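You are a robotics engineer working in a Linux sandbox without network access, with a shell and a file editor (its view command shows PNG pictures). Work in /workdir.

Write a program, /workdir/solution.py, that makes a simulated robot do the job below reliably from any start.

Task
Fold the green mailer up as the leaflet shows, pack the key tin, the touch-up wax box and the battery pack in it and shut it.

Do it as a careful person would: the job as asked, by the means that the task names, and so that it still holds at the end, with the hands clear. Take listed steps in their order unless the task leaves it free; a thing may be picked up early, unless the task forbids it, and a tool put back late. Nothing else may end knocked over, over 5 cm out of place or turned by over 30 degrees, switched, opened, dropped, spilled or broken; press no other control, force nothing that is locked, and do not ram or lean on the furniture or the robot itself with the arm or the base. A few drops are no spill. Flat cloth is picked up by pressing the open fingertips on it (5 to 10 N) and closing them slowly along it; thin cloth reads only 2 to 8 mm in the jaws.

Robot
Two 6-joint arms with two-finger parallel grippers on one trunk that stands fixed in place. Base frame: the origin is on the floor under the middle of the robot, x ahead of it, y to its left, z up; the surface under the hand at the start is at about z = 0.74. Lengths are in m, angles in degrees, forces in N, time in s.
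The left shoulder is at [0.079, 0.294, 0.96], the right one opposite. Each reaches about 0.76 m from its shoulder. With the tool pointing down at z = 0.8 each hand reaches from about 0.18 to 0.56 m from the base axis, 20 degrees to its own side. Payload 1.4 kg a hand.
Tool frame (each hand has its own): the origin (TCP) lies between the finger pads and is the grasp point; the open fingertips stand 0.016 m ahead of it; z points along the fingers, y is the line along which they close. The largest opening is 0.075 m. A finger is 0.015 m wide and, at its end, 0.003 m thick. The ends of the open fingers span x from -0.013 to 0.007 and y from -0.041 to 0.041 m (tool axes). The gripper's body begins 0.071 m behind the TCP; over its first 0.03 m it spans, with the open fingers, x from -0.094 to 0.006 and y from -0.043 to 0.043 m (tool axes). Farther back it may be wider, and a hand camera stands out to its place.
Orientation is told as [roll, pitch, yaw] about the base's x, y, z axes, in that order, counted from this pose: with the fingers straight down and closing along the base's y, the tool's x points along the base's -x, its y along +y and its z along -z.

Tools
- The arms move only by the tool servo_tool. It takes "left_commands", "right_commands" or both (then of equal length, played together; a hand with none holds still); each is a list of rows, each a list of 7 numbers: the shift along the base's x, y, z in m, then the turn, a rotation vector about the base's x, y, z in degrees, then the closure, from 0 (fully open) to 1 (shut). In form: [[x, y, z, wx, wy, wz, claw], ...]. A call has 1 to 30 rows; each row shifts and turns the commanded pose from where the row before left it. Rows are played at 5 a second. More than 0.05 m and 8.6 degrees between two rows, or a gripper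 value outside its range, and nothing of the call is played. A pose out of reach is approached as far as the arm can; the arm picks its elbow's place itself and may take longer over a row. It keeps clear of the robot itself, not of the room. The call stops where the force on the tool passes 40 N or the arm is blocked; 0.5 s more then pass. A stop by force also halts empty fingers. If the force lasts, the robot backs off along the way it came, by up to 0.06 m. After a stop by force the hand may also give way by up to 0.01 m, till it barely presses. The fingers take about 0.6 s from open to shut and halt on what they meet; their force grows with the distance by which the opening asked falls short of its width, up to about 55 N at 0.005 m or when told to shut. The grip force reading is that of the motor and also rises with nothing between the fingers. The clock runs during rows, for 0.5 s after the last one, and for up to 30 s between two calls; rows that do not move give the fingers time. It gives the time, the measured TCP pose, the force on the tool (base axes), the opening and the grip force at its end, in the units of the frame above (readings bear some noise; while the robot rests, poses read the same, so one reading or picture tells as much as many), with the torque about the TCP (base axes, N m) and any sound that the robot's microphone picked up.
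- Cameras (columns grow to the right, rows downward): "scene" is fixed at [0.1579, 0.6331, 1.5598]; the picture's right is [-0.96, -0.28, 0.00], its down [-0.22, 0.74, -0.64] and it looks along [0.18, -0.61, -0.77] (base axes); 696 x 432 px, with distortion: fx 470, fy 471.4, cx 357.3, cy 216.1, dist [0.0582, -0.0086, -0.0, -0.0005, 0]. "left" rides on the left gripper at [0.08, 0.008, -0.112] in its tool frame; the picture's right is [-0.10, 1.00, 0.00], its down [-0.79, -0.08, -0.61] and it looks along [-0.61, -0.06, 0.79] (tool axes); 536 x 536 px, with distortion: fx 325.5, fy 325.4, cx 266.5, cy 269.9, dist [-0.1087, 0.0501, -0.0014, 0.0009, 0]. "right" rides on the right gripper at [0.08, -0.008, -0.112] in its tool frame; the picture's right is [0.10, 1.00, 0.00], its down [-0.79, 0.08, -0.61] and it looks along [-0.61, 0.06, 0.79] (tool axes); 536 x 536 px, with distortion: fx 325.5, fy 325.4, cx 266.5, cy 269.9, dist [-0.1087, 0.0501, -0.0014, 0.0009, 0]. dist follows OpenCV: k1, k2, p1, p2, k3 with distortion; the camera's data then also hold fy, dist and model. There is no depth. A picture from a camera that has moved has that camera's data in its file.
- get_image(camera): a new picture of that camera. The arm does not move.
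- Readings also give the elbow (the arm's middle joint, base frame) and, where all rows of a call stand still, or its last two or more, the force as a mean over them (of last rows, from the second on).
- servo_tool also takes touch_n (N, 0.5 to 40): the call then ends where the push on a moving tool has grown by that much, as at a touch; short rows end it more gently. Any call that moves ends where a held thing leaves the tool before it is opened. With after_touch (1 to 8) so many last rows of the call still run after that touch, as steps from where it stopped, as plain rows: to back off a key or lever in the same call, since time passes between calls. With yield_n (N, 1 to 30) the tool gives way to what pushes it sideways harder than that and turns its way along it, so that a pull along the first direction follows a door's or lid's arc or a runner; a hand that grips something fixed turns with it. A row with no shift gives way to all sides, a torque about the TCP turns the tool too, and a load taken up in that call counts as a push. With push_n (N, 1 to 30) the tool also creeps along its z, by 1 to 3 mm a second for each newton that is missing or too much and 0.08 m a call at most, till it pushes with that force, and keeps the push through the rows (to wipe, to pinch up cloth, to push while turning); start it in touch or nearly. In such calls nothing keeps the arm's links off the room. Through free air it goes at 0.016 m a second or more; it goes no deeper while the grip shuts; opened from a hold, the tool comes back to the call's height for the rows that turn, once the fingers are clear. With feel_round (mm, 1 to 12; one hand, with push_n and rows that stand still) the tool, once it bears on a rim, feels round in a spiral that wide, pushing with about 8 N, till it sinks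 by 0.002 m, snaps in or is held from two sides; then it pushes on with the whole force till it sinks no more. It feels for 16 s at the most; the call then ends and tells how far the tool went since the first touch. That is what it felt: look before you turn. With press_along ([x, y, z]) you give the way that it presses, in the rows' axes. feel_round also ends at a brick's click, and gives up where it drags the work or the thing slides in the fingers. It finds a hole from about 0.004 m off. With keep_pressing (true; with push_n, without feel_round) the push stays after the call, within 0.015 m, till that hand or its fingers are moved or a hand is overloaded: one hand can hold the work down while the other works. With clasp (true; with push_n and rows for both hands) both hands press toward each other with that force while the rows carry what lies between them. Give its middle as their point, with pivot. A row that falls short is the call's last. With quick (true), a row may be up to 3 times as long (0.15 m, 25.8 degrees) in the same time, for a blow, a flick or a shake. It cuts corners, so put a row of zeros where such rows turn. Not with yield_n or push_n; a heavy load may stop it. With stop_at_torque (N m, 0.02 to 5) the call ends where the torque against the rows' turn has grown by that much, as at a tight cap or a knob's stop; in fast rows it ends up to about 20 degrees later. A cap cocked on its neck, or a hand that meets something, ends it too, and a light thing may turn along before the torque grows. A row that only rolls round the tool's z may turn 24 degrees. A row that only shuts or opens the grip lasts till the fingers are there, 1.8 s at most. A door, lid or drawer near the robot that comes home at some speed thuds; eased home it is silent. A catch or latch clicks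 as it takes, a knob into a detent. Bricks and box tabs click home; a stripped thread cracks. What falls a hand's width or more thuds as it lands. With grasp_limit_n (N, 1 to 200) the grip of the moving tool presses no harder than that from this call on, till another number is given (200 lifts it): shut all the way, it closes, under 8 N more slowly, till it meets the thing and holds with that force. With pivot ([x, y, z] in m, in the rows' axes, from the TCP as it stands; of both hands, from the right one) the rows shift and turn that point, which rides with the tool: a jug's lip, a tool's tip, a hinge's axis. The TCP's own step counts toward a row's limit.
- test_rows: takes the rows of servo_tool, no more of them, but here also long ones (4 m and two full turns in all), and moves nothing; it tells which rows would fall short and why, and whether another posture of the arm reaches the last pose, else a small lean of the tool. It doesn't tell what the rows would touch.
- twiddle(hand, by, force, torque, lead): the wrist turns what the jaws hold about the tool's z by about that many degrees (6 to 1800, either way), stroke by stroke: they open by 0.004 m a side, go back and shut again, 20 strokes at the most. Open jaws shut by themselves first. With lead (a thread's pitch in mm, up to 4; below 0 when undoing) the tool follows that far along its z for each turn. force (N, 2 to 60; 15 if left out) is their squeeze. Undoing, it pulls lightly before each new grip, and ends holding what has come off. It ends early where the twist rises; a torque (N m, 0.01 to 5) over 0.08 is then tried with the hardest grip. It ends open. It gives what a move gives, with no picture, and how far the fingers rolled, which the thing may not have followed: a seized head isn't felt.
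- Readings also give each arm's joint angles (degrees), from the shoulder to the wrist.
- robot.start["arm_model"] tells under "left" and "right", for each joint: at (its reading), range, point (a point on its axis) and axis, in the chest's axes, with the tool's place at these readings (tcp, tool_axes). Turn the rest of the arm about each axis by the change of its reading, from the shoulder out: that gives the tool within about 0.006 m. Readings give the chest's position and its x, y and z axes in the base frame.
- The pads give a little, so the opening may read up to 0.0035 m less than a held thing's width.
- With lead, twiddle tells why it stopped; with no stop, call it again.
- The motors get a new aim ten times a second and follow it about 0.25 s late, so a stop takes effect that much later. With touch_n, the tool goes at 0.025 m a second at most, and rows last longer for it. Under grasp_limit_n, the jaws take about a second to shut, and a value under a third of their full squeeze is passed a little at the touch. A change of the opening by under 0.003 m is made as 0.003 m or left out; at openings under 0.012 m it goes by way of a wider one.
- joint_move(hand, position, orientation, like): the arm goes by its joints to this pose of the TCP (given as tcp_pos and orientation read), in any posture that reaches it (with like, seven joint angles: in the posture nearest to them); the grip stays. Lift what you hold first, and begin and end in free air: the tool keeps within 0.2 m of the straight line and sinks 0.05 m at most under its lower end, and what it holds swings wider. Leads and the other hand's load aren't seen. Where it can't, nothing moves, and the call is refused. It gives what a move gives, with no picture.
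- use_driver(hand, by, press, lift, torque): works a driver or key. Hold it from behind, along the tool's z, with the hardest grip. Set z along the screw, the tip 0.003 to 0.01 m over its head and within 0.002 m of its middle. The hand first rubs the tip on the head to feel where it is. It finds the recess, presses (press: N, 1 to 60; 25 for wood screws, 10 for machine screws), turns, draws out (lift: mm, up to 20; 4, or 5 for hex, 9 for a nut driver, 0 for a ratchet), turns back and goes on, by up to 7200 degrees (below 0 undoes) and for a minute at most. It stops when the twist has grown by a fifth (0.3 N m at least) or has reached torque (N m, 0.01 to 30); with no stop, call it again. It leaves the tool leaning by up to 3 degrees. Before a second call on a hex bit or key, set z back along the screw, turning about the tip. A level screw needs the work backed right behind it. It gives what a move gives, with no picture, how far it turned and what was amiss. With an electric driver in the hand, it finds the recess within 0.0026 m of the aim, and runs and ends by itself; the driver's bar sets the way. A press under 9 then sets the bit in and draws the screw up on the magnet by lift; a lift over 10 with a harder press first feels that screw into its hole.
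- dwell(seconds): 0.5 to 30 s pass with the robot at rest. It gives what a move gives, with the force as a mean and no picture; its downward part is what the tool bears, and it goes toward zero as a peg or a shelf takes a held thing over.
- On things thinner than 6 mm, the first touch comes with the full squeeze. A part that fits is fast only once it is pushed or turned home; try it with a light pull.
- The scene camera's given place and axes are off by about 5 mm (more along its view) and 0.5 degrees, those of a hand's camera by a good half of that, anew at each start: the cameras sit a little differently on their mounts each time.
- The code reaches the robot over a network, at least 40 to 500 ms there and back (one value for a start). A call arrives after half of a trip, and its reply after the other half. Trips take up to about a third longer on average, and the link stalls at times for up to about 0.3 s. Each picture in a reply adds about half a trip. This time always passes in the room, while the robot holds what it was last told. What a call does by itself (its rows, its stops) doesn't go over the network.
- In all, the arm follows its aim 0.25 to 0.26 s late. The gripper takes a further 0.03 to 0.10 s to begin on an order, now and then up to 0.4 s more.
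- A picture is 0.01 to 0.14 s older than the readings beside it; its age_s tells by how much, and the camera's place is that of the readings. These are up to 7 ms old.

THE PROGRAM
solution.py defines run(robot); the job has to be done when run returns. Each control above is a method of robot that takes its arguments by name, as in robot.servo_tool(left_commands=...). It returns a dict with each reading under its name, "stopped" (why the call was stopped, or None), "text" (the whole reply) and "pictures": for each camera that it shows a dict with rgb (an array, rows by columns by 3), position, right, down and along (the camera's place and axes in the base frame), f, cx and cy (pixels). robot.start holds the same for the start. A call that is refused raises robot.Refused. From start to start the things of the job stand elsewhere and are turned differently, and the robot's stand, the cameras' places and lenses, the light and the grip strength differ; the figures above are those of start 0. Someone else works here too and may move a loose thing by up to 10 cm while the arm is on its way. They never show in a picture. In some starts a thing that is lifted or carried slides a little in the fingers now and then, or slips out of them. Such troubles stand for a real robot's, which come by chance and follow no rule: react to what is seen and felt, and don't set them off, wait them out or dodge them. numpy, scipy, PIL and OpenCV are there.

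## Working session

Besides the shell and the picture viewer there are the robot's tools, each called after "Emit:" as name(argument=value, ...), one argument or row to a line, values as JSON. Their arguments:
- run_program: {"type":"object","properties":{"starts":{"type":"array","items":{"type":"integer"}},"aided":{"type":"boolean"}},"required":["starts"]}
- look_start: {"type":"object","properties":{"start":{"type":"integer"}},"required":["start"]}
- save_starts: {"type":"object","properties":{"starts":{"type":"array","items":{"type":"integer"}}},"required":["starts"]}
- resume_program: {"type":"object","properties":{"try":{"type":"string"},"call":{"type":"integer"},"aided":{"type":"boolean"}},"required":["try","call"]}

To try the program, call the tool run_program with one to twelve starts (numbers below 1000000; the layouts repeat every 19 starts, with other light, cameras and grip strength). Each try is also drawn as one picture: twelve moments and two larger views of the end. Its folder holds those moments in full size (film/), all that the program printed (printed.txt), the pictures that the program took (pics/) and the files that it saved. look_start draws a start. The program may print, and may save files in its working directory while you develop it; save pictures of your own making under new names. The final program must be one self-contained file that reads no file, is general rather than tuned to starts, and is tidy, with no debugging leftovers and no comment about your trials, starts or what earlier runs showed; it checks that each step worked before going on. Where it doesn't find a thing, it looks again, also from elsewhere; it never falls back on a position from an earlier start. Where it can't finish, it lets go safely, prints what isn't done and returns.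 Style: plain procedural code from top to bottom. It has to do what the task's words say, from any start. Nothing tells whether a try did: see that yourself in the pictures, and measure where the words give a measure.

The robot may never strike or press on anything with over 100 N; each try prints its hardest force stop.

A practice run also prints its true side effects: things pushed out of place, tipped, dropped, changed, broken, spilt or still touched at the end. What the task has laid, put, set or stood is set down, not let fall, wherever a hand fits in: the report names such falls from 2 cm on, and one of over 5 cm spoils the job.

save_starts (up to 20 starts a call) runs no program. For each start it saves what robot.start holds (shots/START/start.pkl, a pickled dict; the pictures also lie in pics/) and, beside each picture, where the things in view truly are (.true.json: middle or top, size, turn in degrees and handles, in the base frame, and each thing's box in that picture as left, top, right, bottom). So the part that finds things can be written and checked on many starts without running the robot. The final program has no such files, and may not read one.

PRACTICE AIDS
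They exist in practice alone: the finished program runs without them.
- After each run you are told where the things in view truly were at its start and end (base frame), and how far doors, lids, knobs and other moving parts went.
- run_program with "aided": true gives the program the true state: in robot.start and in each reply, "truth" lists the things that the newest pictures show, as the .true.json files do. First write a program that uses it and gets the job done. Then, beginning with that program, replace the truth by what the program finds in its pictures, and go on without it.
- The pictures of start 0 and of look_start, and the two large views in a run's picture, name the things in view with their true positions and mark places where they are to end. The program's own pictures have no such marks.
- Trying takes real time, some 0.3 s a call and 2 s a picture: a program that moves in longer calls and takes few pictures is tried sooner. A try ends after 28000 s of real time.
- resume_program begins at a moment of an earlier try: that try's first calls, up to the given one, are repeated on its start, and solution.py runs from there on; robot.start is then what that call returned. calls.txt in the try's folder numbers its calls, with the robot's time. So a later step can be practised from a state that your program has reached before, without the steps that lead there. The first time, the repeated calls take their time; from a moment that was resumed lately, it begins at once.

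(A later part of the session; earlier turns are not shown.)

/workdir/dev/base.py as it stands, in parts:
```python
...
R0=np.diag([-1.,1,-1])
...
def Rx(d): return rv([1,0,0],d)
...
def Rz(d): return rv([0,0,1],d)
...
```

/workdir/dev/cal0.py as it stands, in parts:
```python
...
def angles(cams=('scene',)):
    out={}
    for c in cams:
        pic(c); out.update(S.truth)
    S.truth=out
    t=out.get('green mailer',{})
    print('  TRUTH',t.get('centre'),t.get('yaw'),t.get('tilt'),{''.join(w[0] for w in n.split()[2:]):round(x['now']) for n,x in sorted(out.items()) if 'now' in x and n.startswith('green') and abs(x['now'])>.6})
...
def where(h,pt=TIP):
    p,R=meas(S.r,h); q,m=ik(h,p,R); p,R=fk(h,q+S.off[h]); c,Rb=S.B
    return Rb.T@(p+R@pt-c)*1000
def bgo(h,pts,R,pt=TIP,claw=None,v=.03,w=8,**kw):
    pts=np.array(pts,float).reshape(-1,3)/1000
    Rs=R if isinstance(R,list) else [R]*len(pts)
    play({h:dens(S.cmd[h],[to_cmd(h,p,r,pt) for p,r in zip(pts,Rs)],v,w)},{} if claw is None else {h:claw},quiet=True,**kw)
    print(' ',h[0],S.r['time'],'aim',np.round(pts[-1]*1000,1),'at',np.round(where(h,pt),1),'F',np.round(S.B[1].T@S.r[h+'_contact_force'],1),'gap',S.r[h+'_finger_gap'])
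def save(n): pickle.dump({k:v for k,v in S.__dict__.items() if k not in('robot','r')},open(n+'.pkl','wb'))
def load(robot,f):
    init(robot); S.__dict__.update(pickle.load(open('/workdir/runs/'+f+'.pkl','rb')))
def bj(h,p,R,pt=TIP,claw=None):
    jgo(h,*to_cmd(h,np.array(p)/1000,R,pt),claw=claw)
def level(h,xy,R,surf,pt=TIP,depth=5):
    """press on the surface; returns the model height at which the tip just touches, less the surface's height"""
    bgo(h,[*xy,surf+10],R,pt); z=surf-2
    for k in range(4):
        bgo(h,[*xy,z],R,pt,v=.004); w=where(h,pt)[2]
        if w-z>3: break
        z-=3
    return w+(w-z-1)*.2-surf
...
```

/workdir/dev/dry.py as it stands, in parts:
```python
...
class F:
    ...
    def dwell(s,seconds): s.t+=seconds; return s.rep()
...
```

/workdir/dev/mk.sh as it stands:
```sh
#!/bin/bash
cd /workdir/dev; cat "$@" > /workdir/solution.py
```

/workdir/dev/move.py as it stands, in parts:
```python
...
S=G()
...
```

Emit:
resume_program(
  try="007_start3",
  call=34,
  aided=true,
)

```text
start 3: the program ran to its end; ended at 66 s after 71 calls; force stops 0; side effects: none; picture: runs/009_start3/film.png
truly, at the start (base frame, m): green mailer middle [0.325, -0.006, 0.741], turned -79.0 degrees; key tin middle [0.537, 0.262, 0.748], turned -125.0 degrees; green mailer inside top [0.329, -0.005, 0.743], turned -79.0 degrees; touch-up wax box middle [0.478, -0.2, 0.748], turned 99.0 degrees; battery pack middle [0.559, -0.153, 0.749], turned -157.0 degrees; green mailer left back ear middle [0.39, 0.13, 0.741], turned to 0.0 degrees (shut 90.0, open 0.0); green mailer left wall top middle [0.294, 0.156, 0.741], turned to 0.0 degrees (shut 90.0, open 0.0); green mailer left inner wall middle [0.287, 0.19, 0.741],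 turned to 0.0 degrees (shut 90.0, open 0.0); green mailer left outer wall middle [0.3, 0.122, 0.741], turned to -0.0 degrees (shut 90.0, open 0.0); green mailer left lid wing middle [0.481, 0.136, 0.741], turned to 0.0 degrees (shut 90.0, open 0.0); green mailer left front ear middle [0.215, 0.096, 0.741], turned to -0.0 degrees (shut 90.0, open 0.0); green mailer back wall middle [0.414, 0.011, 0.741], turned to -0.0 degrees (shut 90.0, open 0.0); green mailer lid middle [0.501, 0.028, 0.741], turned to -0.0 degrees (shut 90.0, open 0.0); green mailer front wall middle [0.236, -0.023, 0.741], turned to 0.0 degrees (shut 90.0, open 0.0); green mailer tuck flap middle [0.585, 0.044, 0.741], turned to -0.0 degrees (shut 90.0, open 0.0); green mailer right back ear middle [0.435, -0.108, 0.741], turned to 0.0 degrees (shut 90.0, open 0.0)
truly, at the end (base frame, m): green mailer middle [0.325, -0.006, 0.741], turned -79.0 degrees; key tin middle [0.537, 0.262, 0.748], turned -125.0 degrees; green mailer inside top [0.329, -0.005, 0.743], turned -79.0 degrees; touch-up wax box middle [0.478, -0.2, 0.748], turned 99.0 degrees; battery pack middle [0.559, -0.153, 0.749], turned -157.0 degrees; green mailer right outer wall middle [0.349, -0.133, 0.741], turned to -0.0 degrees (shut 90.0, open 0.0); green mailer right back ear middle [0.435, -0.108, 0.741], turned to 0.0 degrees (shut 90.0, open 0.0); green mailer back wall middle [0.414, 0.011, 0.741], turned to -0.0 degrees (shut 90.0, open 0.0); green mailer right wall top middle [0.356, -0.168, 0.741], turned to 0.0 degrees (shut 90.0, open 0.0); green mailer right front ear middle [0.26, -0.142, 0.741], turned to -0.0 degrees (shut 90.0, open 0.0); green mailer front wall middle [0.236, -0.023, 0.741], turned to 0.0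 degrees (shut 90.0, open 0.0); green mailer right inner wall middle [0.362, -0.201, 0.741], turned to 0.0 degrees (shut 90.0, open 0.0); green mailer right lid wing middle [0.523, -0.08, 0.741], turned to 0.0 degrees (shut 90.0, open 0.0); green mailer lid middle [0.501, 0.028, 0.741], turned to -0.0 degrees (shut 90.0, open 0.0); green mailer left inner wall middle [0.287, 0.19, 0.741], turned to 0.0 degrees (shut 90.0, open 0.0); green mailer left outer wall middle [0.3, 0.122, 0.741], turned to -0.0 degrees (shut 90.0, open 0.0)
truly, parts that move: green mailer left back ear turns from 90 (shut) to 0 (open) degrees: 0 at the start, 0 to 0 on the way, 0 at the end; green mailer left wall top turns from 90 (shut) to 0 (open) degrees: 0 at the start, 0 to 0 on the way, 0 at the end; green mailer left inner wall turns from 90 (shut) to 0 (open) degrees: 0 at the start, 0 to 0 on the way, 0 at the end; green mailer left outer wall turns from 90 (shut) to 0 (open) degrees: -0 at the start, -0 to -0 on the way, -0 at the end; green mailer left lid wing turns from 90 (shut) to 0 (open) degrees: 0 at the start, 0 to 0 on the way, 0 at the end; green mailer left front ear turns from 90 (shut) to 0 (open) degrees: -0 at the start, -0 to -0 on the way, -0 at the end; green mailer back wall turns from 90 (shut) to 0 (open) degrees: -0 at the start, -0 to -0 on the way, -0 at the end; green mailer lid turns from 90 (shut) to 0 (open) degrees: -0 at the start, -0 to -0 on the way, -0 at the end
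[0, 0, 0] 0.76 0.17 (row 1: the arm would meet the robot's body; short by 0.
[0, 0, 0] 0.745 0.258 (row 1: the arm would meet the robot's body; short by 0.
[0, 0, 0] 0.8 0.169 (row 1: the arm would meet the robot's body; short by 0.
[0, 0, -90] 0.76 0.205 (row 1: the arm would meet the robot's body; short by 0.
[0, -30, 0] 0.76 0.313 (row 1: the arm would meet the robot's body; short by 0.
[0, -50, 0] 0.76 0.32 (row 1: the arm would meet the robot's body; short by 0.
[0, 0, -140] 0.76 0.26 (row 1: the arm would meet the robot's body; short by 0.
[0, 0, 0] 0.093 (row 1: the arm would meet the other arm; short by 0.005
[0, 0, -90] 0.106 (row 1: the arm would meet the other arm; short by 0.005
[-30, 0, 0] 0.009 (row 1: the arm would meet the other arm; short by 0.004
```

```bash
cd /workdir/dev && cat > e4.py <<'E'
def run(robot):
    load(robot,'007_start3/cal')
    RL=Rx(-30)@R0
    bj('left',[85,0,60],RL); dl=level('left',[85,0],RL,3); bgo('left',[85,0,3+dl-7],RL,v=.004)
    RR=Rx(12)@R0; pt=np.array([0,.002,.016])
    bj('right',[85,-160,60],RR,pt); dr=level('right',[85,-160],RR,0,pt); print(dl,dr)
    bgo('right',[[85,-160,dr+1],[85,-146,dr+1]],RR,pt,v=.004); w=where('right',pt); dy=w[1]+150
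    arc=lambda a,r:[85,-95-r*np.cos(np.radians(a))+dy,r*np.sin(np.radians(a))+dr+1]
    for a0,a1 in ((0,10),(10,20),(20,40)):
        bgo('right',[arc(a,51) for a in np.arange(a0+5,a1+1,5)],RR,pt); angles(['right'])
    bgo('right',arc(40,70),RR,pt); angles(['right'])
    S.dl,S.dr,S.dy=dl,dr,dy
    save('a')
E
./mk.sh base.py move.py flat.py cal0.py e4.py; python3 dry.py 3
```

```text
dry ok 22.000000000000004 22
```

Emit:
resume_program(
  try="007_start3",
  call=34,
  aided=true,
)

```text
start 3: the program ran to its end; ended at 68 s after 18 calls; force stops 0; side effects: kit box back is still touched; picture: runs/010_start3/film.png
truly, at the start (base frame, m): green mailer middle [0.325, -0.006, 0.741], turned -79.0 degrees; key tin middle [0.537, 0.262, 0.748], turned -125.0 degrees; green mailer inside top [0.329, -0.005, 0.743], turned -79.0 degrees; touch-up wax box middle [0.478, -0.2, 0.748], turned 99.0 degrees; battery pack middle [0.559, -0.153, 0.749], turned -157.0 degrees; green mailer left back ear middle [0.39, 0.13, 0.741], turned to 0.0 degrees (shut 90.0, open 0.0); green mailer left wall top middle [0.294, 0.156, 0.741], turned to 0.0 degrees (shut 90.0, open 0.0); green mailer left inner wall middle [0.287, 0.19, 0.741], turned to 0.0 degrees (shut 90.0, open 0.0); green mailer left outer wall middle [0.3, 0.122, 0.741], turned to -0.0 degrees (shut 90.0, open 0.0); green mailer left lid wing middle [0.481, 0.136, 0.741], turned to 0.0 degrees (shut 90.0, open 0.0); green mailer left front ear middle [0.215, 0.096, 0.741], turned to -0.0 degrees (shut 90.0, open 0.0); green mailer back wall middle [0.414, 0.011, 0.741], turned to -0.0 degrees (shut 90.0, open 0.0); green mailer lid middle [0.501, 0.028, 0.741], turned to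 -0.0 degrees (shut 90.0, open 0.0); green mailer front wall middle [0.236, -0.023, 0.741], turned to 0.0 degrees (shut 90.0, open 0.0); green mailer tuck flap middle [0.585, 0.044, 0.741], turned to -0.0 degrees (shut 90.0, open 0.0); green mailer right back ear middle [0.435, -0.108, 0.741], turned to 0.0 degrees (shut 90.0, open 0.0)
truly, at the end (base frame, m): green mailer middle [0.325, -0.009, 0.741], turned -79.0 degrees; key tin middle [0.537, 0.262, 0.748], turned -125.0 degrees; green mailer inside top [0.329, -0.008, 0.743], turned -79.0 degrees; touch-up wax box middle [0.478, -0.2, 0.748], turned 99.0 degrees; battery pack middle [0.559, -0.153, 0.749], turned -157.0 degrees; green mailer back wall middle [0.415, 0.008, 0.741], turned to -0.0 degrees (shut 90.0, open 0.0); green mailer right back ear middle [0.436, -0.111, 0.742], turned to 0.8 degrees (shut 90.0, open 0.0); green mailer lid middle [0.502, 0.025, 0.741], turned to 0.0 degrees (shut 90.0, open 0.0); green mailer right wall top middle [0.356, -0.171, 0.742], turned to -0.0 degrees (shut 90.0, open 0.0); green mailer left back ear middle [0.39, 0.127, 0.742], turned to 0.0 degrees (shut 90.0, open 0.0); green mailer right outer wall middle [0.35, -0.137, 0.742], turned to 0.0 degrees (shut 90.0, open 0.0); green mailer right inner wall middle [0.363, -0.205, 0.742], turned to -0.0 degrees (shut 90.0, open 0.0); green mailer right lid wing middle [0.523, -0.084, 0.742], turned to 0.0 degrees (shut 90.0, open 0.0); green mailer left lid wing middle [0.482, 0.133, 0.742], turned to 0.0 degrees (shut 90.0, open 0.0); green mailer left outer wall middle [0.301, 0.119, 0.742], turned to 0.0 degrees (shut 90.0, open 0.0); green mailer left wall top middle [0.295, 0.153, 0.742], turned to -0.0 degrees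 (shut 90.0, open 0.0)
truly, parts that move: green mailer left back ear turns from 90 (shut) to 0 (open) degrees: 0 at the start, 0 to 0 on the way, 0 at the end; green mailer left wall top turns from 90 (shut) to 0 (open) degrees: 0 at the start, 0 to 0 on the way, -0 at the end; green mailer left inner wall turns from 90 (shut) to 0 (open) degrees: 0 at the start, 0 to 0 on the way, 0 at the end; green mailer left outer wall turns from 90 (shut) to 0 (open) degrees: -0 at the start, -0 to -0 on the way, 0 at the end; green mailer left lid wing turns from 90 (shut) to 0 (open) degrees: 0 at the start, 0 to 0 on the way, 0 at the end; green mailer left front ear turns from 90 (shut) to 0 (open) degrees: -0 at the start, -0 to -0 on the way, -0 at the end; green mailer back wall turns from 90 (shut) to 0 (open) degrees: -0 at the start, -0 to -0 on the way, -0 at the end; green mailer lid turns from 90 (shut) to 0 (open) degrees: -0 at the start, -0 to -0 on the way, 0 at the end
  l 51.1 aim [85.  0. 13.] at [87.2  1.6 13.9] F [ 0.2 -0.4  1.9] gap 0.0
  l 52.9 aim [85.  0.  1.] at [84.6 -0.1  4.9] F [-3.3  3.9  7.8] gap 0.0
  l 53.8 aim [85.   0.  -1.5] at [84.6 -1.9  4.4] F [-1.2  4.1 10.2] gap 0.0
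  r 56.9 aim [  85. -160.   10.] at [  84.5 -159.1   11.6] F [-1.1  0.6  2.3] gap 0.0
  r 58.2 aim [  85. -160.   -2.] at [  84.4 -159.8   -1.1] F [-5.7 -0.2  1. ] gap 0.0
  r 59.1 aim [  85. -160.   -5.] at [  84.6 -159.7   -2.3] F [-5.  -0.9  4.6] gap 0.0
  r 60.0 aim [  85. -160.   -8.] at [  84.4 -158.7   -2.8] F [-2.3 -1.   8.8] gap 0.0
2.5267109136843757 -1.9766431899046717
  r 61.9 aim [  85. -146.   -1.] at [  84.6 -153.3   -1.6] F [-3.6 -4.6  1.6] gap 0.0
  r 63.1 aim [  85.  -148.5    7.9] at [  85.2 -152.2    5.4] F [-0.3 -0.5 -3.5] gap 0.0
  TRUTH [0.325, -0.009, 0.741] -79.0 0 {'rbe': 1}
  r 64.5 aim [  85.  -146.2   16.5] at [  85.8 -148.5   14.9] F [ 5.4 -0.7 -3.1] gap 0.0
  TRUTH [0.325, -0.009, 0.741] -79.0 0 {'rbe': 1}
  r 66.4 aim [  85.  -137.4   31.8] at [  85.  -140.3   29. ] F [ 0.  -0.3 -2.3] gap 0.0
  TRUTH [0.325, -0.009, 0.741] -79.0 0 {'rbe': 1}
  r 67.8 aim [  85.  -151.9   44. ] at [  85.9 -153.3   40.9] F [ 0.6  0.2 -2.1] gap 0.0
  TRUTH [0.325, -0.009, 0.741] -79.0 0 {'rbe': 1}
```

```bash
cd /workdir/dev && cat > e4.py <<'E'
def run(robot):
    load(robot,'007_start3/cal')
    RL=Rx(-30)@R0
    bj('left',[85,0,60],RL); bgo('left',[[85,0,13],[85,3,-2],[85,6,-8]],RL,v=.004)
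    RR=Rx(5)@R0; pt=np.array([0,.002,.016]); dr=-2
    bj('right',[85,-160,60],RR,pt)
    bgo('right',[[85,-160,10],[85,-160,dr],[85,-141,dr+.5]],RR,pt,v=.006); w=where('right',pt); dy=w[1]+150
    arc=lambda a,r:[85,-95-r*np.cos(np.radians(a))+dy,55*np.sin(np.radians(a))+dr+1]
    for a0,a1 in ((0,4),(4,8),(8,16),(16,28),(28,40)):
        bgo('right',[arc(a,45) for a in np.arange(a0+4,a1+1,4)],RR,pt); angles(['right'])
    bgo('right',arc(40,75),RR,pt); angles(['right'])
    save('a')
E
./mk.sh base.py move.py flat.py cal0.py e4.py; python3 dry.py 3
```

```text
dry ok 18.799999999999997 16
```

Emit:
resume_program(
  try="007_start3",
  call=34,
  aided=true,
)

```text
start 3: the program ran to its end; ended at 69 s after 16 calls; force stops 0; side effects: kit box back is still touched; picture: runs/011_start3/film.png
truly, at the start (base frame, m): green mailer middle [0.325, -0.006, 0.741], turned -79.0 degrees; key tin middle [0.537, 0.262, 0.748], turned -125.0 degrees; green mailer inside top [0.329, -0.005, 0.743], turned -79.0 degrees; touch-up wax box middle [0.478, -0.2, 0.748], turned 99.0 degrees; battery pack middle [0.559, -0.153, 0.749], turned -157.0 degrees; green mailer left back ear middle [0.39, 0.13, 0.741], turned to 0.0 degrees (shut 90.0, open 0.0); green mailer left wall top middle [0.294, 0.156, 0.741], turned to 0.0 degrees (shut 90.0, open 0.0); green mailer left inner wall middle [0.287, 0.19, 0.741], turned to 0.0 degrees (shut 90.0, open 0.0); green mailer left outer wall middle [0.3, 0.122, 0.741], turned to -0.0 degrees (shut 90.0, open 0.0); green mailer left lid wing middle [0.481, 0.136, 0.741], turned to 0.0 degrees (shut 90.0, open 0.0); green mailer left front ear middle [0.215, 0.096, 0.741], turned to -0.0 degrees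 (shut 90.0, open 0.0); green mailer back wall middle [0.414, 0.011, 0.741], turned to -0.0 degrees (shut 90.0, open 0.0); green mailer lid middle [0.501, 0.028, 0.741], turned to -0.0 degrees (shut 90.0, open 0.0); green mailer front wall middle [0.236, -0.023, 0.741], turned to 0.0 degrees (shut 90.0, open 0.0); green mailer tuck flap middle [0.585, 0.044, 0.741], turned to -0.0 degrees (shut 90.0, open 0.0); green mailer right back ear middle [0.435, -0.108, 0.741], turned to 0.0 degrees (shut 90.0, open 0.0)
truly, at the end (base frame, m): green mailer middle [0.325, -0.006, 0.742], turned -79.0 degrees; key tin middle [0.537, 0.262, 0.748], turned -125.0 degrees; green mailer inside top [0.329, -0.005, 0.743], turned -79.0 degrees; touch-up wax box middle [0.478, -0.2, 0.748], turned 99.0 degrees; battery pack middle [0.559, -0.153, 0.749], turned -157.0 degrees; green mailer back wall middle [0.414, 0.011, 0.741], turned to -0.0 degrees (shut 90.0, open 0.0); green mailer right back ear middle [0.435, -0.108, 0.742], turned to 1.2 degrees (shut 90.0, open 0.0); green mailer lid middle [0.501, 0.028, 0.741], turned to 0.0 degrees (shut 90.0, open 0.0); green mailer right wall top middle [0.356, -0.168, 0.742], turned to -0.0 degrees (shut 90.0, open 0.0); green mailer right outer wall middle [0.349, -0.134, 0.742], turned to 0.0 degrees (shut 90.0, open 0.0); green mailer left back ear middle [0.39, 0.13, 0.742], turned to 0.0 degrees (shut 90.0, open 0.0); green mailer right inner wall middle [0.362, -0.202, 0.742], turned to -0.0 degrees (shut 90.0, open 0.0); green mailer right lid wing middle [0.523, -0.081, 0.742], turned to 0.0 degrees (shut 90.0, open 0.0); green mailer left lid wing middle [0.481, 0.136, 0.742], turned to 0.0 degrees (shut 90.0, open 0.0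); green mailer left outer wall middle [0.3, 0.122, 0.742], turned to 0.0 degrees (shut 90.0, open 0.0); green mailer left wall top middle [0.294, 0.156, 0.742], turned to -0.0 degrees (shut 90.0, open 0.0)
truly, parts that move: green mailer left back ear turns from 90 (shut) to 0 (open) degrees: 0 at the start, 0 to 0 on the way, 0 at the end; green mailer left wall top turns from 90 (shut) to 0 (open) degrees: 0 at the start, 0 to 0 on the way, -0 at the end; green mailer left inner wall turns from 90 (shut) to 0 (open) degrees: 0 at the start, 0 to 0 on the way, 0 at the end; green mailer left outer wall turns from 90 (shut) to 0 (open) degrees: -0 at the start, -0 to -0 on the way, 0 at the end; green mailer left lid wing turns from 90 (shut) to 0 (open) degrees: 0 at the start, 0 to 0 on the way, 0 at the end; green mailer left front ear turns from 90 (shut) to 0 (open) degrees: -0 at the start, -0 to -0 on the way, -0 at the end; green mailer back wall turns from 90 (shut) to 0 (open) degrees: -0 at the start, -0 to -0 on the way, -0 at the end; green mailer lid turns from 90 (shut) to 0 (open) degrees: -0 at the start, -0 to -0 on the way, 0 at the end
  l 54.3 aim [85.  6. -8.] at [84.6  0.8  3.5] F [ 0.8  3.8 12.5] gap 0.0
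  r 60.2 aim [  85.  -141.    -1.5] at [  84.8 -150.4   -0.9] F [-5.1 -4.2  1.6] gap 0.0
  r 61.1 aim [  85.  -140.3    2.8] at [  84.9 -150.2    0.9] F [-1.2 -3.4 -1. ] gap 0.0
  TRUTH [0.325, -0.006, 0.742] -79.0 0 {'rbe': 1}
  r 62.4 aim [  85.  -140.     6.7] at [  82.9 -144.5    3.8] F [ 1.3 -0.7 -2.5] gap 0.0
  TRUTH [0.325, -0.006, 0.742] -79.0 0 {'rbe': 1}
  r 63.8 aim [  85.  -138.7   14.2] at [  84.5 -140.8   12. ] F [ 2.3  0.2 -1.9] gap 0.0
  TRUTH [0.325, -0.006, 0.742] -79.0 0 {'rbe': 1}
  r 65.4 aim [  85.  -135.1   24.8] at [  84.1 -137.3   23. ] F [-0.4 -0.1 -1.9] gap 0.0
  TRUTH [0.325, -0.006, 0.742] -79.0 0 {'rbe': 1}
  r 67.3 aim [  85.  -129.9   34.4] at [  85.5 -131.5   32.5] F [ 6.7  1.1 -2.7] gap 0.0
  TRUTH [0.325, -0.006, 0.742] -79.0 0 {'rbe': 1}
  r 68.5 aim [  85.  -152.9   34.4] at [  84.7 -152.6   32.4] F [ 7.1  1.7 -1.7] gap 0.0
  TRUTH [0.325, -0.006, 0.742] -79.0 0 {'rbe': 1}
```

```bash
cd /workdir/dev && cat > e4.py <<'E'
def run(robot):
    load(robot,'007_start3/cal')
    RL=Rx(-35)@R0
    bj('left',[85,30,60],RL); bgo('left',[[85,30,13],[85,33,-2],[85,36,-12]],RL,v=.004)
    for name,RR,pt,claw,pre in (('outer',R0,[0,.002,.016],1,10),('outer-5',Rx(-6)@R0,[0,.002,.016],1,10),('xside',Rz(-90)@R0,[.006,0,.016],1,10),('pad',Rx(5)@R0,[0,-.02,.016],.47,10),('padhard',Rx(5)@R0,[0,-.02,.016],.47,18)):
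        print(name); pt=np.array(pt)
        bj('right',[85,-162,30],RR,pt,claw); dr=level('right',[85,-162],RR,0,pt)
        bgo('right',[[85,-162,dr],[85,-150+pre,dr]],RR,pt,v=.006)
        arc=lambda a,r:[85,-95-r*np.cos(np.radians(a)),55*np.sin(np.radians(a))+dr+1]
        for a0,a1 in ((0,6),(6,18)):
            bgo('right',[arc(a,55-pre) for a in np.arange(a0+6,a1+1,6)],RR,pt); angles(['right'])
        bgo('right',[85,-165,30],RR,pt); angles(['right'])
E
./mk.sh base.py move.py flat.py cal0.py e4.py; python3 dry.py 3
```

```text
dry ok 65.79999999999997 67
```

```bash
cd /workdir/dev && sed -i 's/Rx(5)@R0/Rx(7)@R0/g' e4.py && ./mk.sh base.py move.py flat.py cal0.py e4.py; python3 dry.py 3
```

```text
dry ok 65.79999999999997 67
```

Emit:
resume_program(
  try="007_start3",
  call=34,
  aided=true,
)

```text
start 3: the program ran to its end; ended at 116 s after 62 calls; force stops 0; side effects: kit box back is still touched; picture: runs/012_start3/film.png
truly, at the start (base frame, m): green mailer middle [0.325, -0.006, 0.741], turned -79.0 degrees; key tin middle [0.537, 0.262, 0.748], turned -125.0 degrees; green mailer inside top [0.329, -0.005, 0.743], turned -79.0 degrees; touch-up wax box middle [0.478, -0.2, 0.748], turned 99.0 degrees; battery pack middle [0.559, -0.153, 0.749], turned -157.0 degrees; green mailer left back ear middle [0.39, 0.13, 0.741], turned to 0.0 degrees (shut 90.0, open 0.0); green mailer left wall top middle [0.294, 0.156, 0.741], turned to 0.0 degrees (shut 90.0, open 0.0); green mailer left inner wall middle [0.287, 0.19, 0.741], turned to 0.0 degrees (shut 90.0, open 0.0); green mailer left outer wall middle [0.3, 0.122, 0.741], turned to -0.0 degrees (shut 90.0, open 0.0); green mailer left lid wing middle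 [0.481, 0.136, 0.741], turned to 0.0 degrees (shut 90.0, open 0.0); green mailer left front ear middle [0.215, 0.096, 0.741], turned to -0.0 degrees (shut 90.0, open 0.0); green mailer back wall middle [0.414, 0.011, 0.741], turned to -0.0 degrees (shut 90.0, open 0.0); green mailer lid middle [0.501, 0.028, 0.741], turned to -0.0 degrees (shut 90.0, open 0.0); green mailer front wall middle [0.236, -0.023, 0.741], turned to 0.0 degrees (shut 90.0, open 0.0); green mailer tuck flap middle [0.585, 0.044, 0.741], turned to -0.0 degrees (shut 90.0, open 0.0); green mailer right back ear middle [0.435, -0.108, 0.741], turned to 0.0 degrees (shut 90.0, open 0.0)
truly, at the end (base frame, m): green mailer middle [0.326, -0.01, 0.742], turned -79.0 degrees; key tin middle [0.537, 0.262, 0.748], turned -125.0 degrees; green mailer inside top [0.33, -0.01, 0.743], turned -79.0 degrees; touch-up wax box middle [0.478, -0.2, 0.748], turned 99.0 degrees; battery pack middle [0.559, -0.153, 0.749], turned -157.0 degrees; green mailer back wall middle [0.415, 0.007, 0.741], turned to -0.0 degrees (shut 90.0, open 0.0); green mailer right back ear middle [0.436, -0.113, 0.742], turned to 0.6 degrees (shut 90.0, open 0.0); green mailer left back ear middle [0.391, 0.125, 0.742], turned to 0.1 degrees (shut 90.0, open 0.0); green mailer right outer wall middle [0.35, -0.138, 0.742], turned to 0.0 degrees (shut 90.0, open 0.0); green mailer right wall top middle [0.356, -0.172, 0.742], turned to -0.0 degrees (shut 90.0, open 0.0); green mailer lid middle [0.502, 0.023, 0.741], turned to 0.0 degrees (shut 90.0, open 0.0); green mailer right lid wing middle [0.523, -0.085, 0.742], turned to 0.0 degrees (shut 90.0, open 0.0); green mailer right inner wall middle [0.363, -0.206, 0.742],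 turned to -0.0 degrees (shut 90.0, open 0.0); green mailer left lid wing middle [0.482, 0.132, 0.742], turned to 0.1 degrees (shut 90.0, open 0.0); green mailer left outer wall middle [0.301, 0.117, 0.742], turned to 0.0 degrees (shut 90.0, open 0.0); green mailer left wall top middle [0.295, 0.152, 0.742], turned to -0.0 degrees (shut 90.0, open 0.0)
truly, parts that move: green mailer left back ear turns from 90 (shut) to 0 (open) degrees: 0 at the start, 0 to 0.1 on the way, 0.1 at the end; green mailer left wall top turns from 90 (shut) to 0 (open) degrees: 0 at the start, 0 to 0 on the way, -0 at the end; green mailer left inner wall turns from 90 (shut) to 0 (open) degrees: 0 at the start, 0 to 0 on the way, -0 at the end; green mailer left outer wall turns from 90 (shut) to 0 (open) degrees: -0 at the start, -0 to -0 on the way, 0 at the end; green mailer left lid wing turns from 90 (shut) to 0 (open) degrees: 0 at the start, 0 to 0.1 on the way, 0.1 at the end; green mailer left front ear turns from 90 (shut) to 0 (open) degrees: -0 at the start, -0 to -0 on the way, -0 at the end; green mailer back wall turns from 90 (shut) to 0 (open) degrees: -0 at the start, -0 to -0 on the way, -0 at the end; green mailer lid turns from 90 (shut) to 0 (open) degrees: -0 at the start, -0 to -0 on the way, 0 at the end
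11.2] F [-0.1  1.2  2.3] gap 0.0
  r 83.2 aim [  85. -162.   -2.] at [  83.7 -163.3   -0.7] F [-0.6 -0.1  2.8] gap 0.0
  r 84.1 aim [  85. -162.   -5.] at [  83.5 -163.4   -2.3] F [-2.2 -0.3  5. ] gap 0.0
  r 85.0 aim [  85. -162.   -8.] at [  83.1 -162.4   -3.1] F [-2.9 -1.5 11.6] gap 0.0
  r 86.7 aim [  85.  -140.    -2.3] at [  83.6 -154.6   -2.2] F [-4.6 -6.3  5.5] gap 0.0
  r 87.7 aim [  85.  -139.8    4.4] at [  84.6 -154.3    0.3] F [ 0.4 -6.2 -2.8] gap 0.0
  TRUTH [0.326, -0.01, 0.742] -79.0 0 {'rbe': 1}
  r 89.1 aim [  85.  -137.8   15.7] at [  84.2 -141.    12.9] F [ 0.5  0.5 -1.6] gap 0.0
  TRUTH [0.326, -0.01, 0.742] -79.0 0 {}
  r 90.6 aim [  85. -165.   30.] at [  86.3 -166.6   28. ] F [-2.1 -0.2 -0.9] gap 0.0
  TRUTH [0.326, -0.01, 0.742] -79.0 0 {}
pad
  r 95.0 aim [  85. -162.   10.] at [  85.3 -163.5   11.1] F [-2.8 -0.5  1.6] gap 0.04
  r 96.3 aim [  85. -162.   -2.] at [  85.3 -163.1   -0.8] F [-1.8 -0.5  1.6] gap 0.04
  r 97.2 aim [  85. -162.   -5.] at [  85.3 -163.    -2.7] F [-0.8  0.3  5.1] gap 0.04
  r 98.2 aim [  85. -162.   -8.] at [  84.8 -162.9   -3. ] F [ 4.6 -0.4 10.5] gap 0.04
  r 99.9 aim [  85.  -140.    -2.2] at [  84.7 -153.5   -2.4] F [-4.7 -5.6  3.2] gap 0.0403
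  r 100.8 aim [  85.  -139.8    4.5] at [  84.9 -153.3    0.1] F [-0.2 -4.1 -2.1] gap 0.0403
  TRUTH [0.326, -0.01, 0.742] -79.0 0 {'rbe': 2}
  r 102.3 aim [  85.  -137.8   15.8] at [  85.  -152.2   11.4] F [ 1.2 -4.6 -2.9] gap 0.0403
  TRUTH [0.326, -0.01, 0.742] -79.0 0 {'rbe': 14}
  r 103.8 aim [  85. -165.   30.] at [  84.5 -166.5   26.2] F [ 8.1  1.2 -2.6] gap 0.04
  TRUTH [0.326, -0.01, 0.742] -79.0 0 {}
padhard
  r 106.0 aim [  85. -162.   10.] at [  83.4 -163.8   12.6] F [-0.  -1.1  1.7] gap 0.04
  r 107.3 aim [  85. -162.   -2.] at [  84.6 -164.5   -0.9] F [-2.  -0.6  3.2] gap 0.04
  r 108.3 aim [  85. -162.   -5.] at [  84.5 -163.8   -2.7] F [-1.8 -2.1  7. ] gap 0.04
  r 109.2 aim [  85. -162.   -8.] at [  84.4 -164.3   -3.2] F [-1.6 -1.7  8.5] gap 0.04
  r 111.3 aim [  85.  -132.    -2.5] at [  83.6 -152.6   -1.3] F [-4.2 -9.4  5.5] gap 0.0403
  r 112.4 aim [  85.  -131.8    4.3] at [  84.2 -152.3    1.5] F [ 6.4 -5.9 -2.6] gap 0.0406
  TRUTH [0.326, -0.01, 0.742] -79.0 0 {'rbe': 3}
  r 113.9 aim [  85.  -130.2   15.5] at [  84.2 -151.1   12.4] F [ 1.  -6.8 -3. ] gap 0.0406
  TRUTH [0.326, -0.01, 0.742] -79.0 0 {'rbe': 14}
  r 115.3 aim [  85. -165.   30.] at [  83.3 -166.4   28.4] F [ 4.7  1.  -0.8] gap 0.04
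  TRUTH [0.326, -0.01, 0.742] -79.0 0 {}
```

```bash
cd /workdir; grep -v "aim \[  85. -162" runs/012*/printed.txt | cut -c1-130
```

```text
  l 54.4 aim [ 85.  36. -12.] at [84.3 27.2  2.9] F [ 2.4  6.1 15.3] gap 0.0
outer
  r 62.5 aim [  85.  -140.    -2.7] at [  85.7 -153.6   -2.4] F [-4.  -5.6  2.4] gap 0.0
  r 63.4 aim [  85.  -139.8    4. ] at [  85.8 -153.3    0.1] F [ 1.8 -5.4 -2.5] gap 0.0
  TRUTH [0.325, -0.009, 0.742] -79.0 0 {'rbe': 2}
  r 64.8 aim [  85.  -137.8   15.3] at [  84.3 -143.4   13. ] F [ 1.2  0.2 -2.4] gap 0.0
  TRUTH [0.325, -0.01, 0.742] -79.0 0 {}
  r 66.3 aim [  85. -165.   30.] at [  87.  -166.2   29. ] F [ 5.2  1.5 -1.8] gap 0.0
  TRUTH [0.325, -0.01, 0.742] -79.0 0 {}
outer-5
  r 73.5 aim [  85.  -140.    -2.7] at [  86.5 -154.    -1.8] F [-4.6 -6.   0.2] gap 0.0
  r 74.5 aim [  85.  -139.8    4.1] at [  86.3 -154.     0.8] F [ 1.8 -3.8 -2.4] gap 0.0
  TRUTH [0.326, -0.01, 0.742] -79.0 0 {'rbe': 2}
  r 75.9 aim [  85.  -137.8   15.3] at [  86.9 -151.6   12.6] F [ 7.9 -3.  -3.2] gap 0.0
  TRUTH [0.326, -0.01, 0.742] -79.0 0 {'rbe': 14}
  r 77.4 aim [  85. -165.   30.] at [  84.7 -167.3   27.3] F [ 7.3  1.4 -3.2] gap 0.0
  TRUTH [0.326, -0.01, 0.742] -79.0 0 {}
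xside
  r 86.7 aim [  85.  -140.    -2.3] at [  83.6 -154.6   -2.2] F [-4.6 -6.3  5.5] gap 0.0
  r 87.7 aim [  85.  -139.8    4.4] at [  84.6 -154.3    0.3] F [ 0.4 -6.2 -2.8] gap 0.0
  TRUTH [0.326, -0.01, 0.742] -79.0 0 {'rbe': 1}
  r 89.1 aim [  85.  -137.8   15.7] at [  84.2 -141.    12.9] F [ 0.5  0.5 -1.6] gap 0.0
  TRUTH [0.326, -0.01, 0.742] -79.0 0 {}
  r 90.6 aim [  85. -165.   30.] at [  86.3 -166.6   28. ] F [-2.1 -0.2 -0.9] gap 0.0
  TRUTH [0.326, -0.01, 0.742] -79.0 0 {}
pad
  r 99.9 aim [  85.  -140.    -2.2] at [  84.7 -153.5   -2.4] F [-4.7 -5.6  3.2] gap 0.0403
  r 100.8 aim [  85.  -139.8    4.5] at [  84.9 -153.3    0.1] F [-0.2 -4.1 -2.1] gap 0.0403
  TRUTH [0.326, -0.01, 0.742] -79.0 0 {'rbe': 2}
  r 102.3 aim [  85.  -137.8   15.8] at [  85.  -152.2   11.4] F [ 1.2 -4.6 -2.9] gap 0.0403
  TRUTH [0.326, -0.01, 0.742] -79.0 0 {'rbe': 14}
  r 103.8 aim [  85. -165.   30.] at [  84.5 -166.5   26.2] F [ 8.1  1.2 -2.6] gap 0.04
  TRUTH [0.326, -0.01, 0.742] -79.0 0 {}
padhard
  r 111.3 aim [  85.  -132.    -2.5] at [  83.6 -152.6   -1.3] F [-4.2 -9.4  5.5] gap 0.0403
  r 112.4 aim [  85.  -131.8    4.3] at [  84.2 -152.3    1.5] F [ 6.4 -5.9 -2.6] gap 0.0406
  TRUTH [0.326, -0.01, 0.742] -79.0 0 {'rbe': 3}
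  r 113.9 aim [  85.  -130.2   15.5] at [  84.2 -151.1   12.4] F [ 1.  -6.8 -3. ] gap 0.0406
  TRUTH [0.326, -0.01, 0.742] -79.0 0 {'rbe': 14}
  r 115.3 aim [  85. -165.   30.] at [  83.3 -166.4   28.4] F [ 4.7  1.  -0.8] gap 0.04
  TRUTH [0.326, -0.01, 0.742] -79.0 0 {}
```

```bash
cd /workdir/dev && cat > e4.py <<'E'
def run(robot):
    load(robot,'007_start3/cal')
    RL=Rx(-40)@R0
    bj('left',[85,50,60],RL); bgo('left',[[85,50,13],[85,56,-2],[85,64,-12]],RL,v=.004); angles(['left'])
    RR=Rx(7)@R0; pt=np.array([0,-.02,.016]); dr=-2.3
    bj('right',[85,-162,30],RR,pt,.47)
    pol=lambda a,r,rz=None:[85,-97-r*np.cos(np.radians(a)),(rz or r)*np.sin(np.radians(a))+dr+1]
    for top in (40,):
        bgo('right',[[85,-162,10],[85,-162,dr],[85,-140,dr]],RR,pt,v=.006)
        bgo('right',[pol(a,43,53) for a in np.arange(5,top+1,5)],RR,pt); angles(['right'])
        bgo('right',pol(top,75),RR,pt); angles(['right'])
    bgo('right',[[85,-162,10],[85,-162,dr],[85,-140,dr]],RR,pt,v=.006); angles(['right'])
    bgo('right',[pol(a,43,53) for a in np.arange(5,71,5)],RR,pt); angles(['right'])
    bgo('right',[pol(80,45),pol(90,40)],RR,pt); angles(['right'])
    bgo('right',[pol(70,40),pol(40,45),pol(20,70)],RR,pt); angles(['right'])
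    robot.dwell(seconds=10); angles(['right'])
    save('a')
E
./mk.sh base.py move.py flat.py cal0.py e4.py; python3 dry.py 3
```

```text
dry ok 35.2 19
```

Emit:
resume_program(
  try="007_start3",
  call=34,
  aided=true,
)

```text
start 3: the program ran to its end; ended at 87 s after 19 calls; force stops 0; side effects: kit box back is still touched; picture: runs/013_start3/film.png
truly, at the start (base frame, m): green mailer middle [0.325, -0.006, 0.741], turned -79.0 degrees; key tin middle [0.537, 0.262, 0.748], turned -125.0 degrees; green mailer inside top [0.329, -0.005, 0.743], turned -79.0 degrees; touch-up wax box middle [0.478, -0.2, 0.748], turned 99.0 degrees; battery pack middle [0.559, -0.153, 0.749], turned -157.0 degrees; green mailer left back ear middle [0.39, 0.13, 0.741], turned to 0.0 degrees (shut 90.0, open 0.0); green mailer left wall top middle [0.294, 0.156, 0.741], turned to 0.0 degrees (shut 90.0, open 0.0); green mailer left inner wall middle [0.287, 0.19, 0.741], turned to 0.0 degrees (shut 90.0, open 0.0); green mailer left outer wall middle [0.3, 0.122, 0.741], turned to -0.0 degrees (shut 90.0, open 0.0); green mailer left lid wing middle [0.481, 0.136, 0.741], turned to 0.0 degrees (shut 90.0, open 0.0); green mailer left front ear middle [0.215, 0.096, 0.741], turned to -0.0 degrees (shut 90.0, open 0.0); green mailer back wall middle [0.414, 0.011, 0.741], turned to -0.0 degrees (shut 90.0, open 0.0); green mailer lid middle [0.501, 0.028, 0.741], turned to -0.0 degrees (shut 90.0, open 0.0); green mailer front wall middle [0.236, -0.023, 0.741], turned to 0.0 degrees (shut 90.0, open 0.0); green mailer tuck flap middle [0.585, 0.044, 0.741], turned to -0.0 degrees (shut 90.0, open 0.0); green mailer right back ear middle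 [0.435, -0.108, 0.741], turned to 0.0 degrees (shut 90.0, open 0.0)
truly, at the end (base frame, m): green mailer middle [0.325, -0.006, 0.742], turned -79.0 degrees; key tin middle [0.537, 0.262, 0.748], turned -125.0 degrees; green mailer inside top [0.329, -0.005, 0.743], turned -79.0 degrees; touch-up wax box middle [0.478, -0.2, 0.748], turned 99.0 degrees; battery pack middle [0.559, -0.153, 0.749], turned -157.0 degrees; green mailer right back ear middle [0.434, -0.102, 0.759], turned to 40.5 degrees (shut 90.0, open 0.0); green mailer left back ear middle [0.39, 0.13, 0.742], turned to 0.0 degrees (shut 90.0, open 0.0); green mailer back wall middle [0.414, 0.011, 0.741], turned to 0.0 degrees (shut 90.0, open 0.0); green mailer right outer wall middle [0.349, -0.134, 0.742], turned to 0.0 degrees (shut 90.0, open 0.0); green mailer right wall top middle [0.356, -0.168, 0.742], turned to -0.0 degrees (shut 90.0, open 0.0); green mailer left lid wing middle [0.481, 0.136, 0.742], turned to 0.1 degrees (shut 90.0, open 0.0); green mailer left outer wall middle [0.3, 0.122, 0.742], turned to 0.0 degrees (shut 90.0, open 0.0); green mailer right lid wing middle [0.523, -0.081, 0.742], turned to 0.0 degrees (shut 90.0, open 0.0); green mailer right inner wall middle [0.362, -0.202, 0.742], turned to -0.0 degrees (shut 90.0, open 0.0); green mailer lid middle [0.501, 0.028, 0.741], turned to 0.0 degrees (shut 90.0, open 0.0); green mailer left wall top middle [0.294, 0.156, 0.742], turned to -0.0 degrees (shut 90.0, open 0.0)
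truly, parts that move: green mailer left back ear turns from 90 (shut) to 0 (open) degrees: 0 at the start, 0 to 0 on the way, 0 at the end; green mailer left wall top turns from 90 (shut) to 0 (open) degrees: 0 at the start, 0 to 0 on the way, -0 at the end; green mailer left inner wall turns from 90 (shut) to 0 (open) degrees: 0 at the start, 0 to 0 on the way, -0 at the end; green mailer left outer wall turns from 90 (shut) to 0 (open) degrees: -0 at the start, -0 to -0 on the way, 0 at the end; green mailer left lid wing turns from 90 (shut) to 0 (open) degrees: 0 at the start, 0 to 0.1 on the way, 0.1 at the end; green mailer left front ear turns from 90 (shut) to 0 (open) degrees: -0 at the start, -0 to -0 on the way, 0 at the end; green mailer back wall turns from 90 (shut) to 0 (open) degrees: -0 at the start, -0 to -0 on the way, 0 at the end; green mailer lid turns from 90 (shut) to 0 (open) degrees: -0 at the start, -0 to -0 on the way, 0 at the end
  l 55.0 aim [ 85.  64. -12.] at [83.9 52.9  2.8] F [-0.3  2.3 12.1] gap 0.0
  TRUTH [0.325, -0.006, 0.741] -79.0 0 {}
  r 60.4 aim [  85.  -140.    -2.3] at [  85.2 -149.7   -2.3] F [-5.1 -3.8  1.4] gap 0.0403
  r 62.8 aim [  85.  -129.9   32.8] at [  84.4 -134.6   30.9] F [-0.1 -0.9 -0.9] gap 0.04
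  TRUTH [0.325, -0.006, 0.742] -79.0 0 {'rbe': 10}
  r 64.0 aim [  85.  -154.5   46.9] at [  85.6 -154.6   44.5] F [ 7.6  1.6 -2.1] gap 0.04
  TRUTH [0.325, -0.006, 0.742] -79.0 0 {'rbe': 10}
  r 67.9 aim [  85.  -140.    -2.3] at [  85.4 -148.6   -1.7] F [ 3.  -4.4  3.4] gap 0.04
  TRUTH [0.325, -0.006, 0.742] -79.0 0 {'rbe': 8}
  r 71.7 aim [  85.  -111.7   48.5] at [  85.4 -116.2   45.7] F [-1.  -1.6 -2. ] gap 0.04
  TRUTH [0.325, -0.006, 0.742] -79.0 0 {'rbe': 69}
  r 73.3 aim [ 85.  -97.   38.7] at [  84.2 -102.6   38.7] F [-6.2 -3.3  1.8] gap 0.04
  TRUTH [0.325, -0.006, 0.742] -79.0 0 {'rbe': 83}
  r 75.2 aim [  85.  -162.8   22.6] at [  83.9 -164.4   21. ] F [ 5.3  1.8 -1.8] gap 0.04
  TRUTH [0.325, -0.006, 0.742] -79.0 0 {'rbe': 40}
  TRUTH [0.325, -0.006, 0.742] -79.0 0 {'rbe': 40}
```

```bash
cd /workdir/dev && tail -3 ../runs/013_start3/calls.txt; cat > e4.py <<'E'
def run(robot):
    load(robot,'013_start3/a'); dr=-2.3
    RR=Rx(10)@R0
    pol=lambda a,r,o=3:[85,-95-r*np.cos(np.radians(a))-o*np.sin(np.radians(a)),r*np.sin(np.radians(a))-o*np.cos(np.radians(a))+dr+1.5]
    bgo('right',[85,-165,15],RR,claw=1)
    for top in (110,135,155,172):
        bgo('right',[pol(20,45)]+[pol(a,42) for a in list(range(30,top,10))+[top]],RR); angles(['right'])
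        bgo('right',[pol(a,42) for a in range(top,45,-15)],RR); angles(['right'])
E
./mk.sh base.py move.py flat.py cal0.py e4.py; python3 dry.py 3
```

```text
51 75.4 s get_image
52 86.2 s dwell
53 86.4 s get_image
dry ok 23.1 17
```

Emit:
resume_program(
  try="013_start3",
  call=53,
  aided=true,
)

```text
start 3: the program ran to its end; ended at 113 s after 17 calls; force stops 0; side effects: kit box back is still touched; picture: runs/014_start3/film.png
truly, at the start (base frame, m): green mailer middle [0.325, -0.006, 0.741], turned -79.0 degrees; key tin middle [0.537, 0.262, 0.748], turned -125.0 degrees; green mailer inside top [0.329, -0.005, 0.743], turned -79.0 degrees; touch-up wax box middle [0.478, -0.2, 0.748], turned 99.0 degrees; battery pack middle [0.559, -0.153, 0.749], turned -157.0 degrees; green mailer left back ear middle [0.39, 0.13, 0.741], turned to 0.0 degrees (shut 90.0, open 0.0); green mailer left wall top middle [0.294, 0.156, 0.741], turned to 0.0 degrees (shut 90.0, open 0.0); green mailer left inner wall middle [0.287, 0.19, 0.741], turned to 0.0 degrees (shut 90.0, open 0.0); green mailer left outer wall middle [0.3, 0.122, 0.741], turned to -0.0 degrees (shut 90.0, open 0.0); green mailer left lid wing middle [0.481, 0.136, 0.741], turned to 0.0 degrees (shut 90.0, open 0.0); green mailer left front ear middle [0.215, 0.096, 0.741], turned to -0.0 degrees (shut 90.0, open 0.0); green mailer back wall middle [0.414, 0.011, 0.741], turned to -0.0 degrees (shut 90.0, open 0.0); green mailer lid middle [0.501, 0.028, 0.741], turned to -0.0 degrees (shut 90.0, open 0.0); green mailer front wall middle [0.236, -0.023, 0.741], turned to 0.0 degrees (shut 90.0, open 0.0); green mailer tuck flap middle [0.585, 0.044, 0.741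], turned to -0.0 degrees (shut 90.0, open 0.0); green mailer right back ear middle [0.435, -0.108, 0.741], turned to 0.0 degrees (shut 90.0, open 0.0)
truly, at the end (base frame, m): green mailer middle [0.325, -0.006, 0.742], turned -79.0 degrees; key tin middle [0.537, 0.262, 0.748], turned -125.0 degrees; green mailer inside top [0.329, -0.005, 0.743], turned -79.0 degrees; touch-up wax box middle [0.478, -0.2, 0.748], turned 99.0 degrees; battery pack middle [0.559, -0.153, 0.749], turned -157.0 degrees; green mailer right back ear middle [0.43, -0.082, 0.768], turned to 90.3 degrees (shut 90.0, open 0.0); green mailer left back ear middle [0.39, 0.13, 0.742], turned to 0.0 degrees (shut 90.0, open 0.0); green mailer back wall middle [0.414, 0.011, 0.741], turned to -0.0 degrees (shut 90.0, open 0.0); green mailer right outer wall middle [0.349, -0.134, 0.742], turned to 0.0 degrees (shut 90.0, open 0.0); green mailer left lid wing middle [0.481, 0.136, 0.742], turned to 0.1 degrees (shut 90.0, open 0.0); green mailer left outer wall middle [0.3, 0.122, 0.742], turned to 0.0 degrees (shut 90.0, open 0.0); green mailer right lid wing middle [0.523, -0.081, 0.742], turned to 0.0 degrees (shut 90.0, open 0.0); green mailer right wall top middle [0.356, -0.168, 0.742], turned to -0.0 degrees (shut 90.0, open 0.0); green mailer lid middle [0.501, 0.028, 0.741], turned to 0.0 degrees (shut 90.0, open 0.0); green mailer right inner wall middle [0.362, -0.202, 0.742], turned to -0.0 degrees (shut 90.0, open 0.0); green mailer left wall top middle [0.294, 0.156, 0.742], turned to -0.0 degrees (shut 90.0, open 0.0)
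truly, parts that move: green mailer left back ear turns from 90 (shut) to 0 (open) degrees: 0 at the start, 0 to 0 on the way, 0 at the end; green mailer left wall top turns from 90 (shut) to 0 (open) degrees: 0 at the start, 0 to 0 on the way, -0 at the end; green mailer left inner wall turns from 90 (shut) to 0 (open) degrees: 0 at the start, 0 to 0 on the way, -0 at the end; green mailer left outer wall turns from 90 (shut) to 0 (open) degrees: -0 at the start, -0 to -0 on the way, 0 at the end; green mailer left lid wing turns from 90 (shut) to 0 (open) degrees: 0 at the start, 0 to 0.1 on the way, 0.1 at the end; green mailer left front ear turns from 90 (shut) to 0 (open) degrees: -0 at the start, -0 to -0 on the way, 0 at the end; green mailer back wall turns from 90 (shut) to 0 (open) degrees: -0 at the start, -0 to -0 on the way, -0 at the end; green mailer lid turns from 90 (shut) to 0 (open) degrees: -0 at the start, -0 to -0 on the way, 0 at the end
  r 87.5 aim [  85. -165.   15.] at [  86.6 -166.3   15.4] F [ 2.3 -0.2 -0.5] gap 0.0
  r 90.2 aim [ 85.  -83.5  39.7] at [ 85.3 -90.7  39.1] F [-5.8 -1.2  1.2] gap 0.0
  TRUTH [0.325, -0.006, 0.742] -79.0 0 {'rbe': 102}
  r 92.3 aim [  85.  -124.3   29.4] at [  83.8 -127.1   30. ] F [1.2 0.5 1. ] gap 0.0
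  TRUTH [0.325, -0.006, 0.742] -79.0 0 {'rbe': 62}
  r 95.9 aim [ 85.  -67.4  31. ] at [ 84.3 -71.   31.5] F [-7.4 -2.7  2.1] gap 0.0
  TRUTH [0.325, -0.006, 0.742] -79.0 0 {'rbe': 131}
  r 98.2 aim [  85.  -118.6   34.1] at [  82.8 -119.6   32.3] F [ 3.6  1.2 -1.1] gap 0.0
  TRUTH [0.325, -0.006, 0.742] -79.0 0 {'rbe': 71}
  r 102.3 aim [ 85.  -58.2  19.7] at [ 83.  -61.7  20.3] F [-3.7 -1.7  2.4] gap 0.0
  TRUTH [0.325, -0.006, 0.742] -79.0 0 {'rbe': 151}
  r 104.9 aim [  85.  -124.3   29.4] at [  84.6 -126.    29.5] F [1.1 0.9 1.2] gap 0.0
  TRUTH [0.325, -0.006, 0.742] -79.0 0 {'rbe': 80}
  r 109.4 aim [ 85.  -53.8   8. ] at [ 83.2 -56.1   8.5] F [-6.9 -3.1  1.3] gap 0.0
  TRUTH [0.325, -0.006, 0.742] -79.0 0 {'rbe': 169}
  r 112.2 aim [  85.  -123.2   30.4] at [  86.  -123.    32.4] F [0.4 0.1 1.5] gap 0.0
  TRUTH [0.325, -0.006, 0.742] -79.0 0 {'rbe': 90}
```

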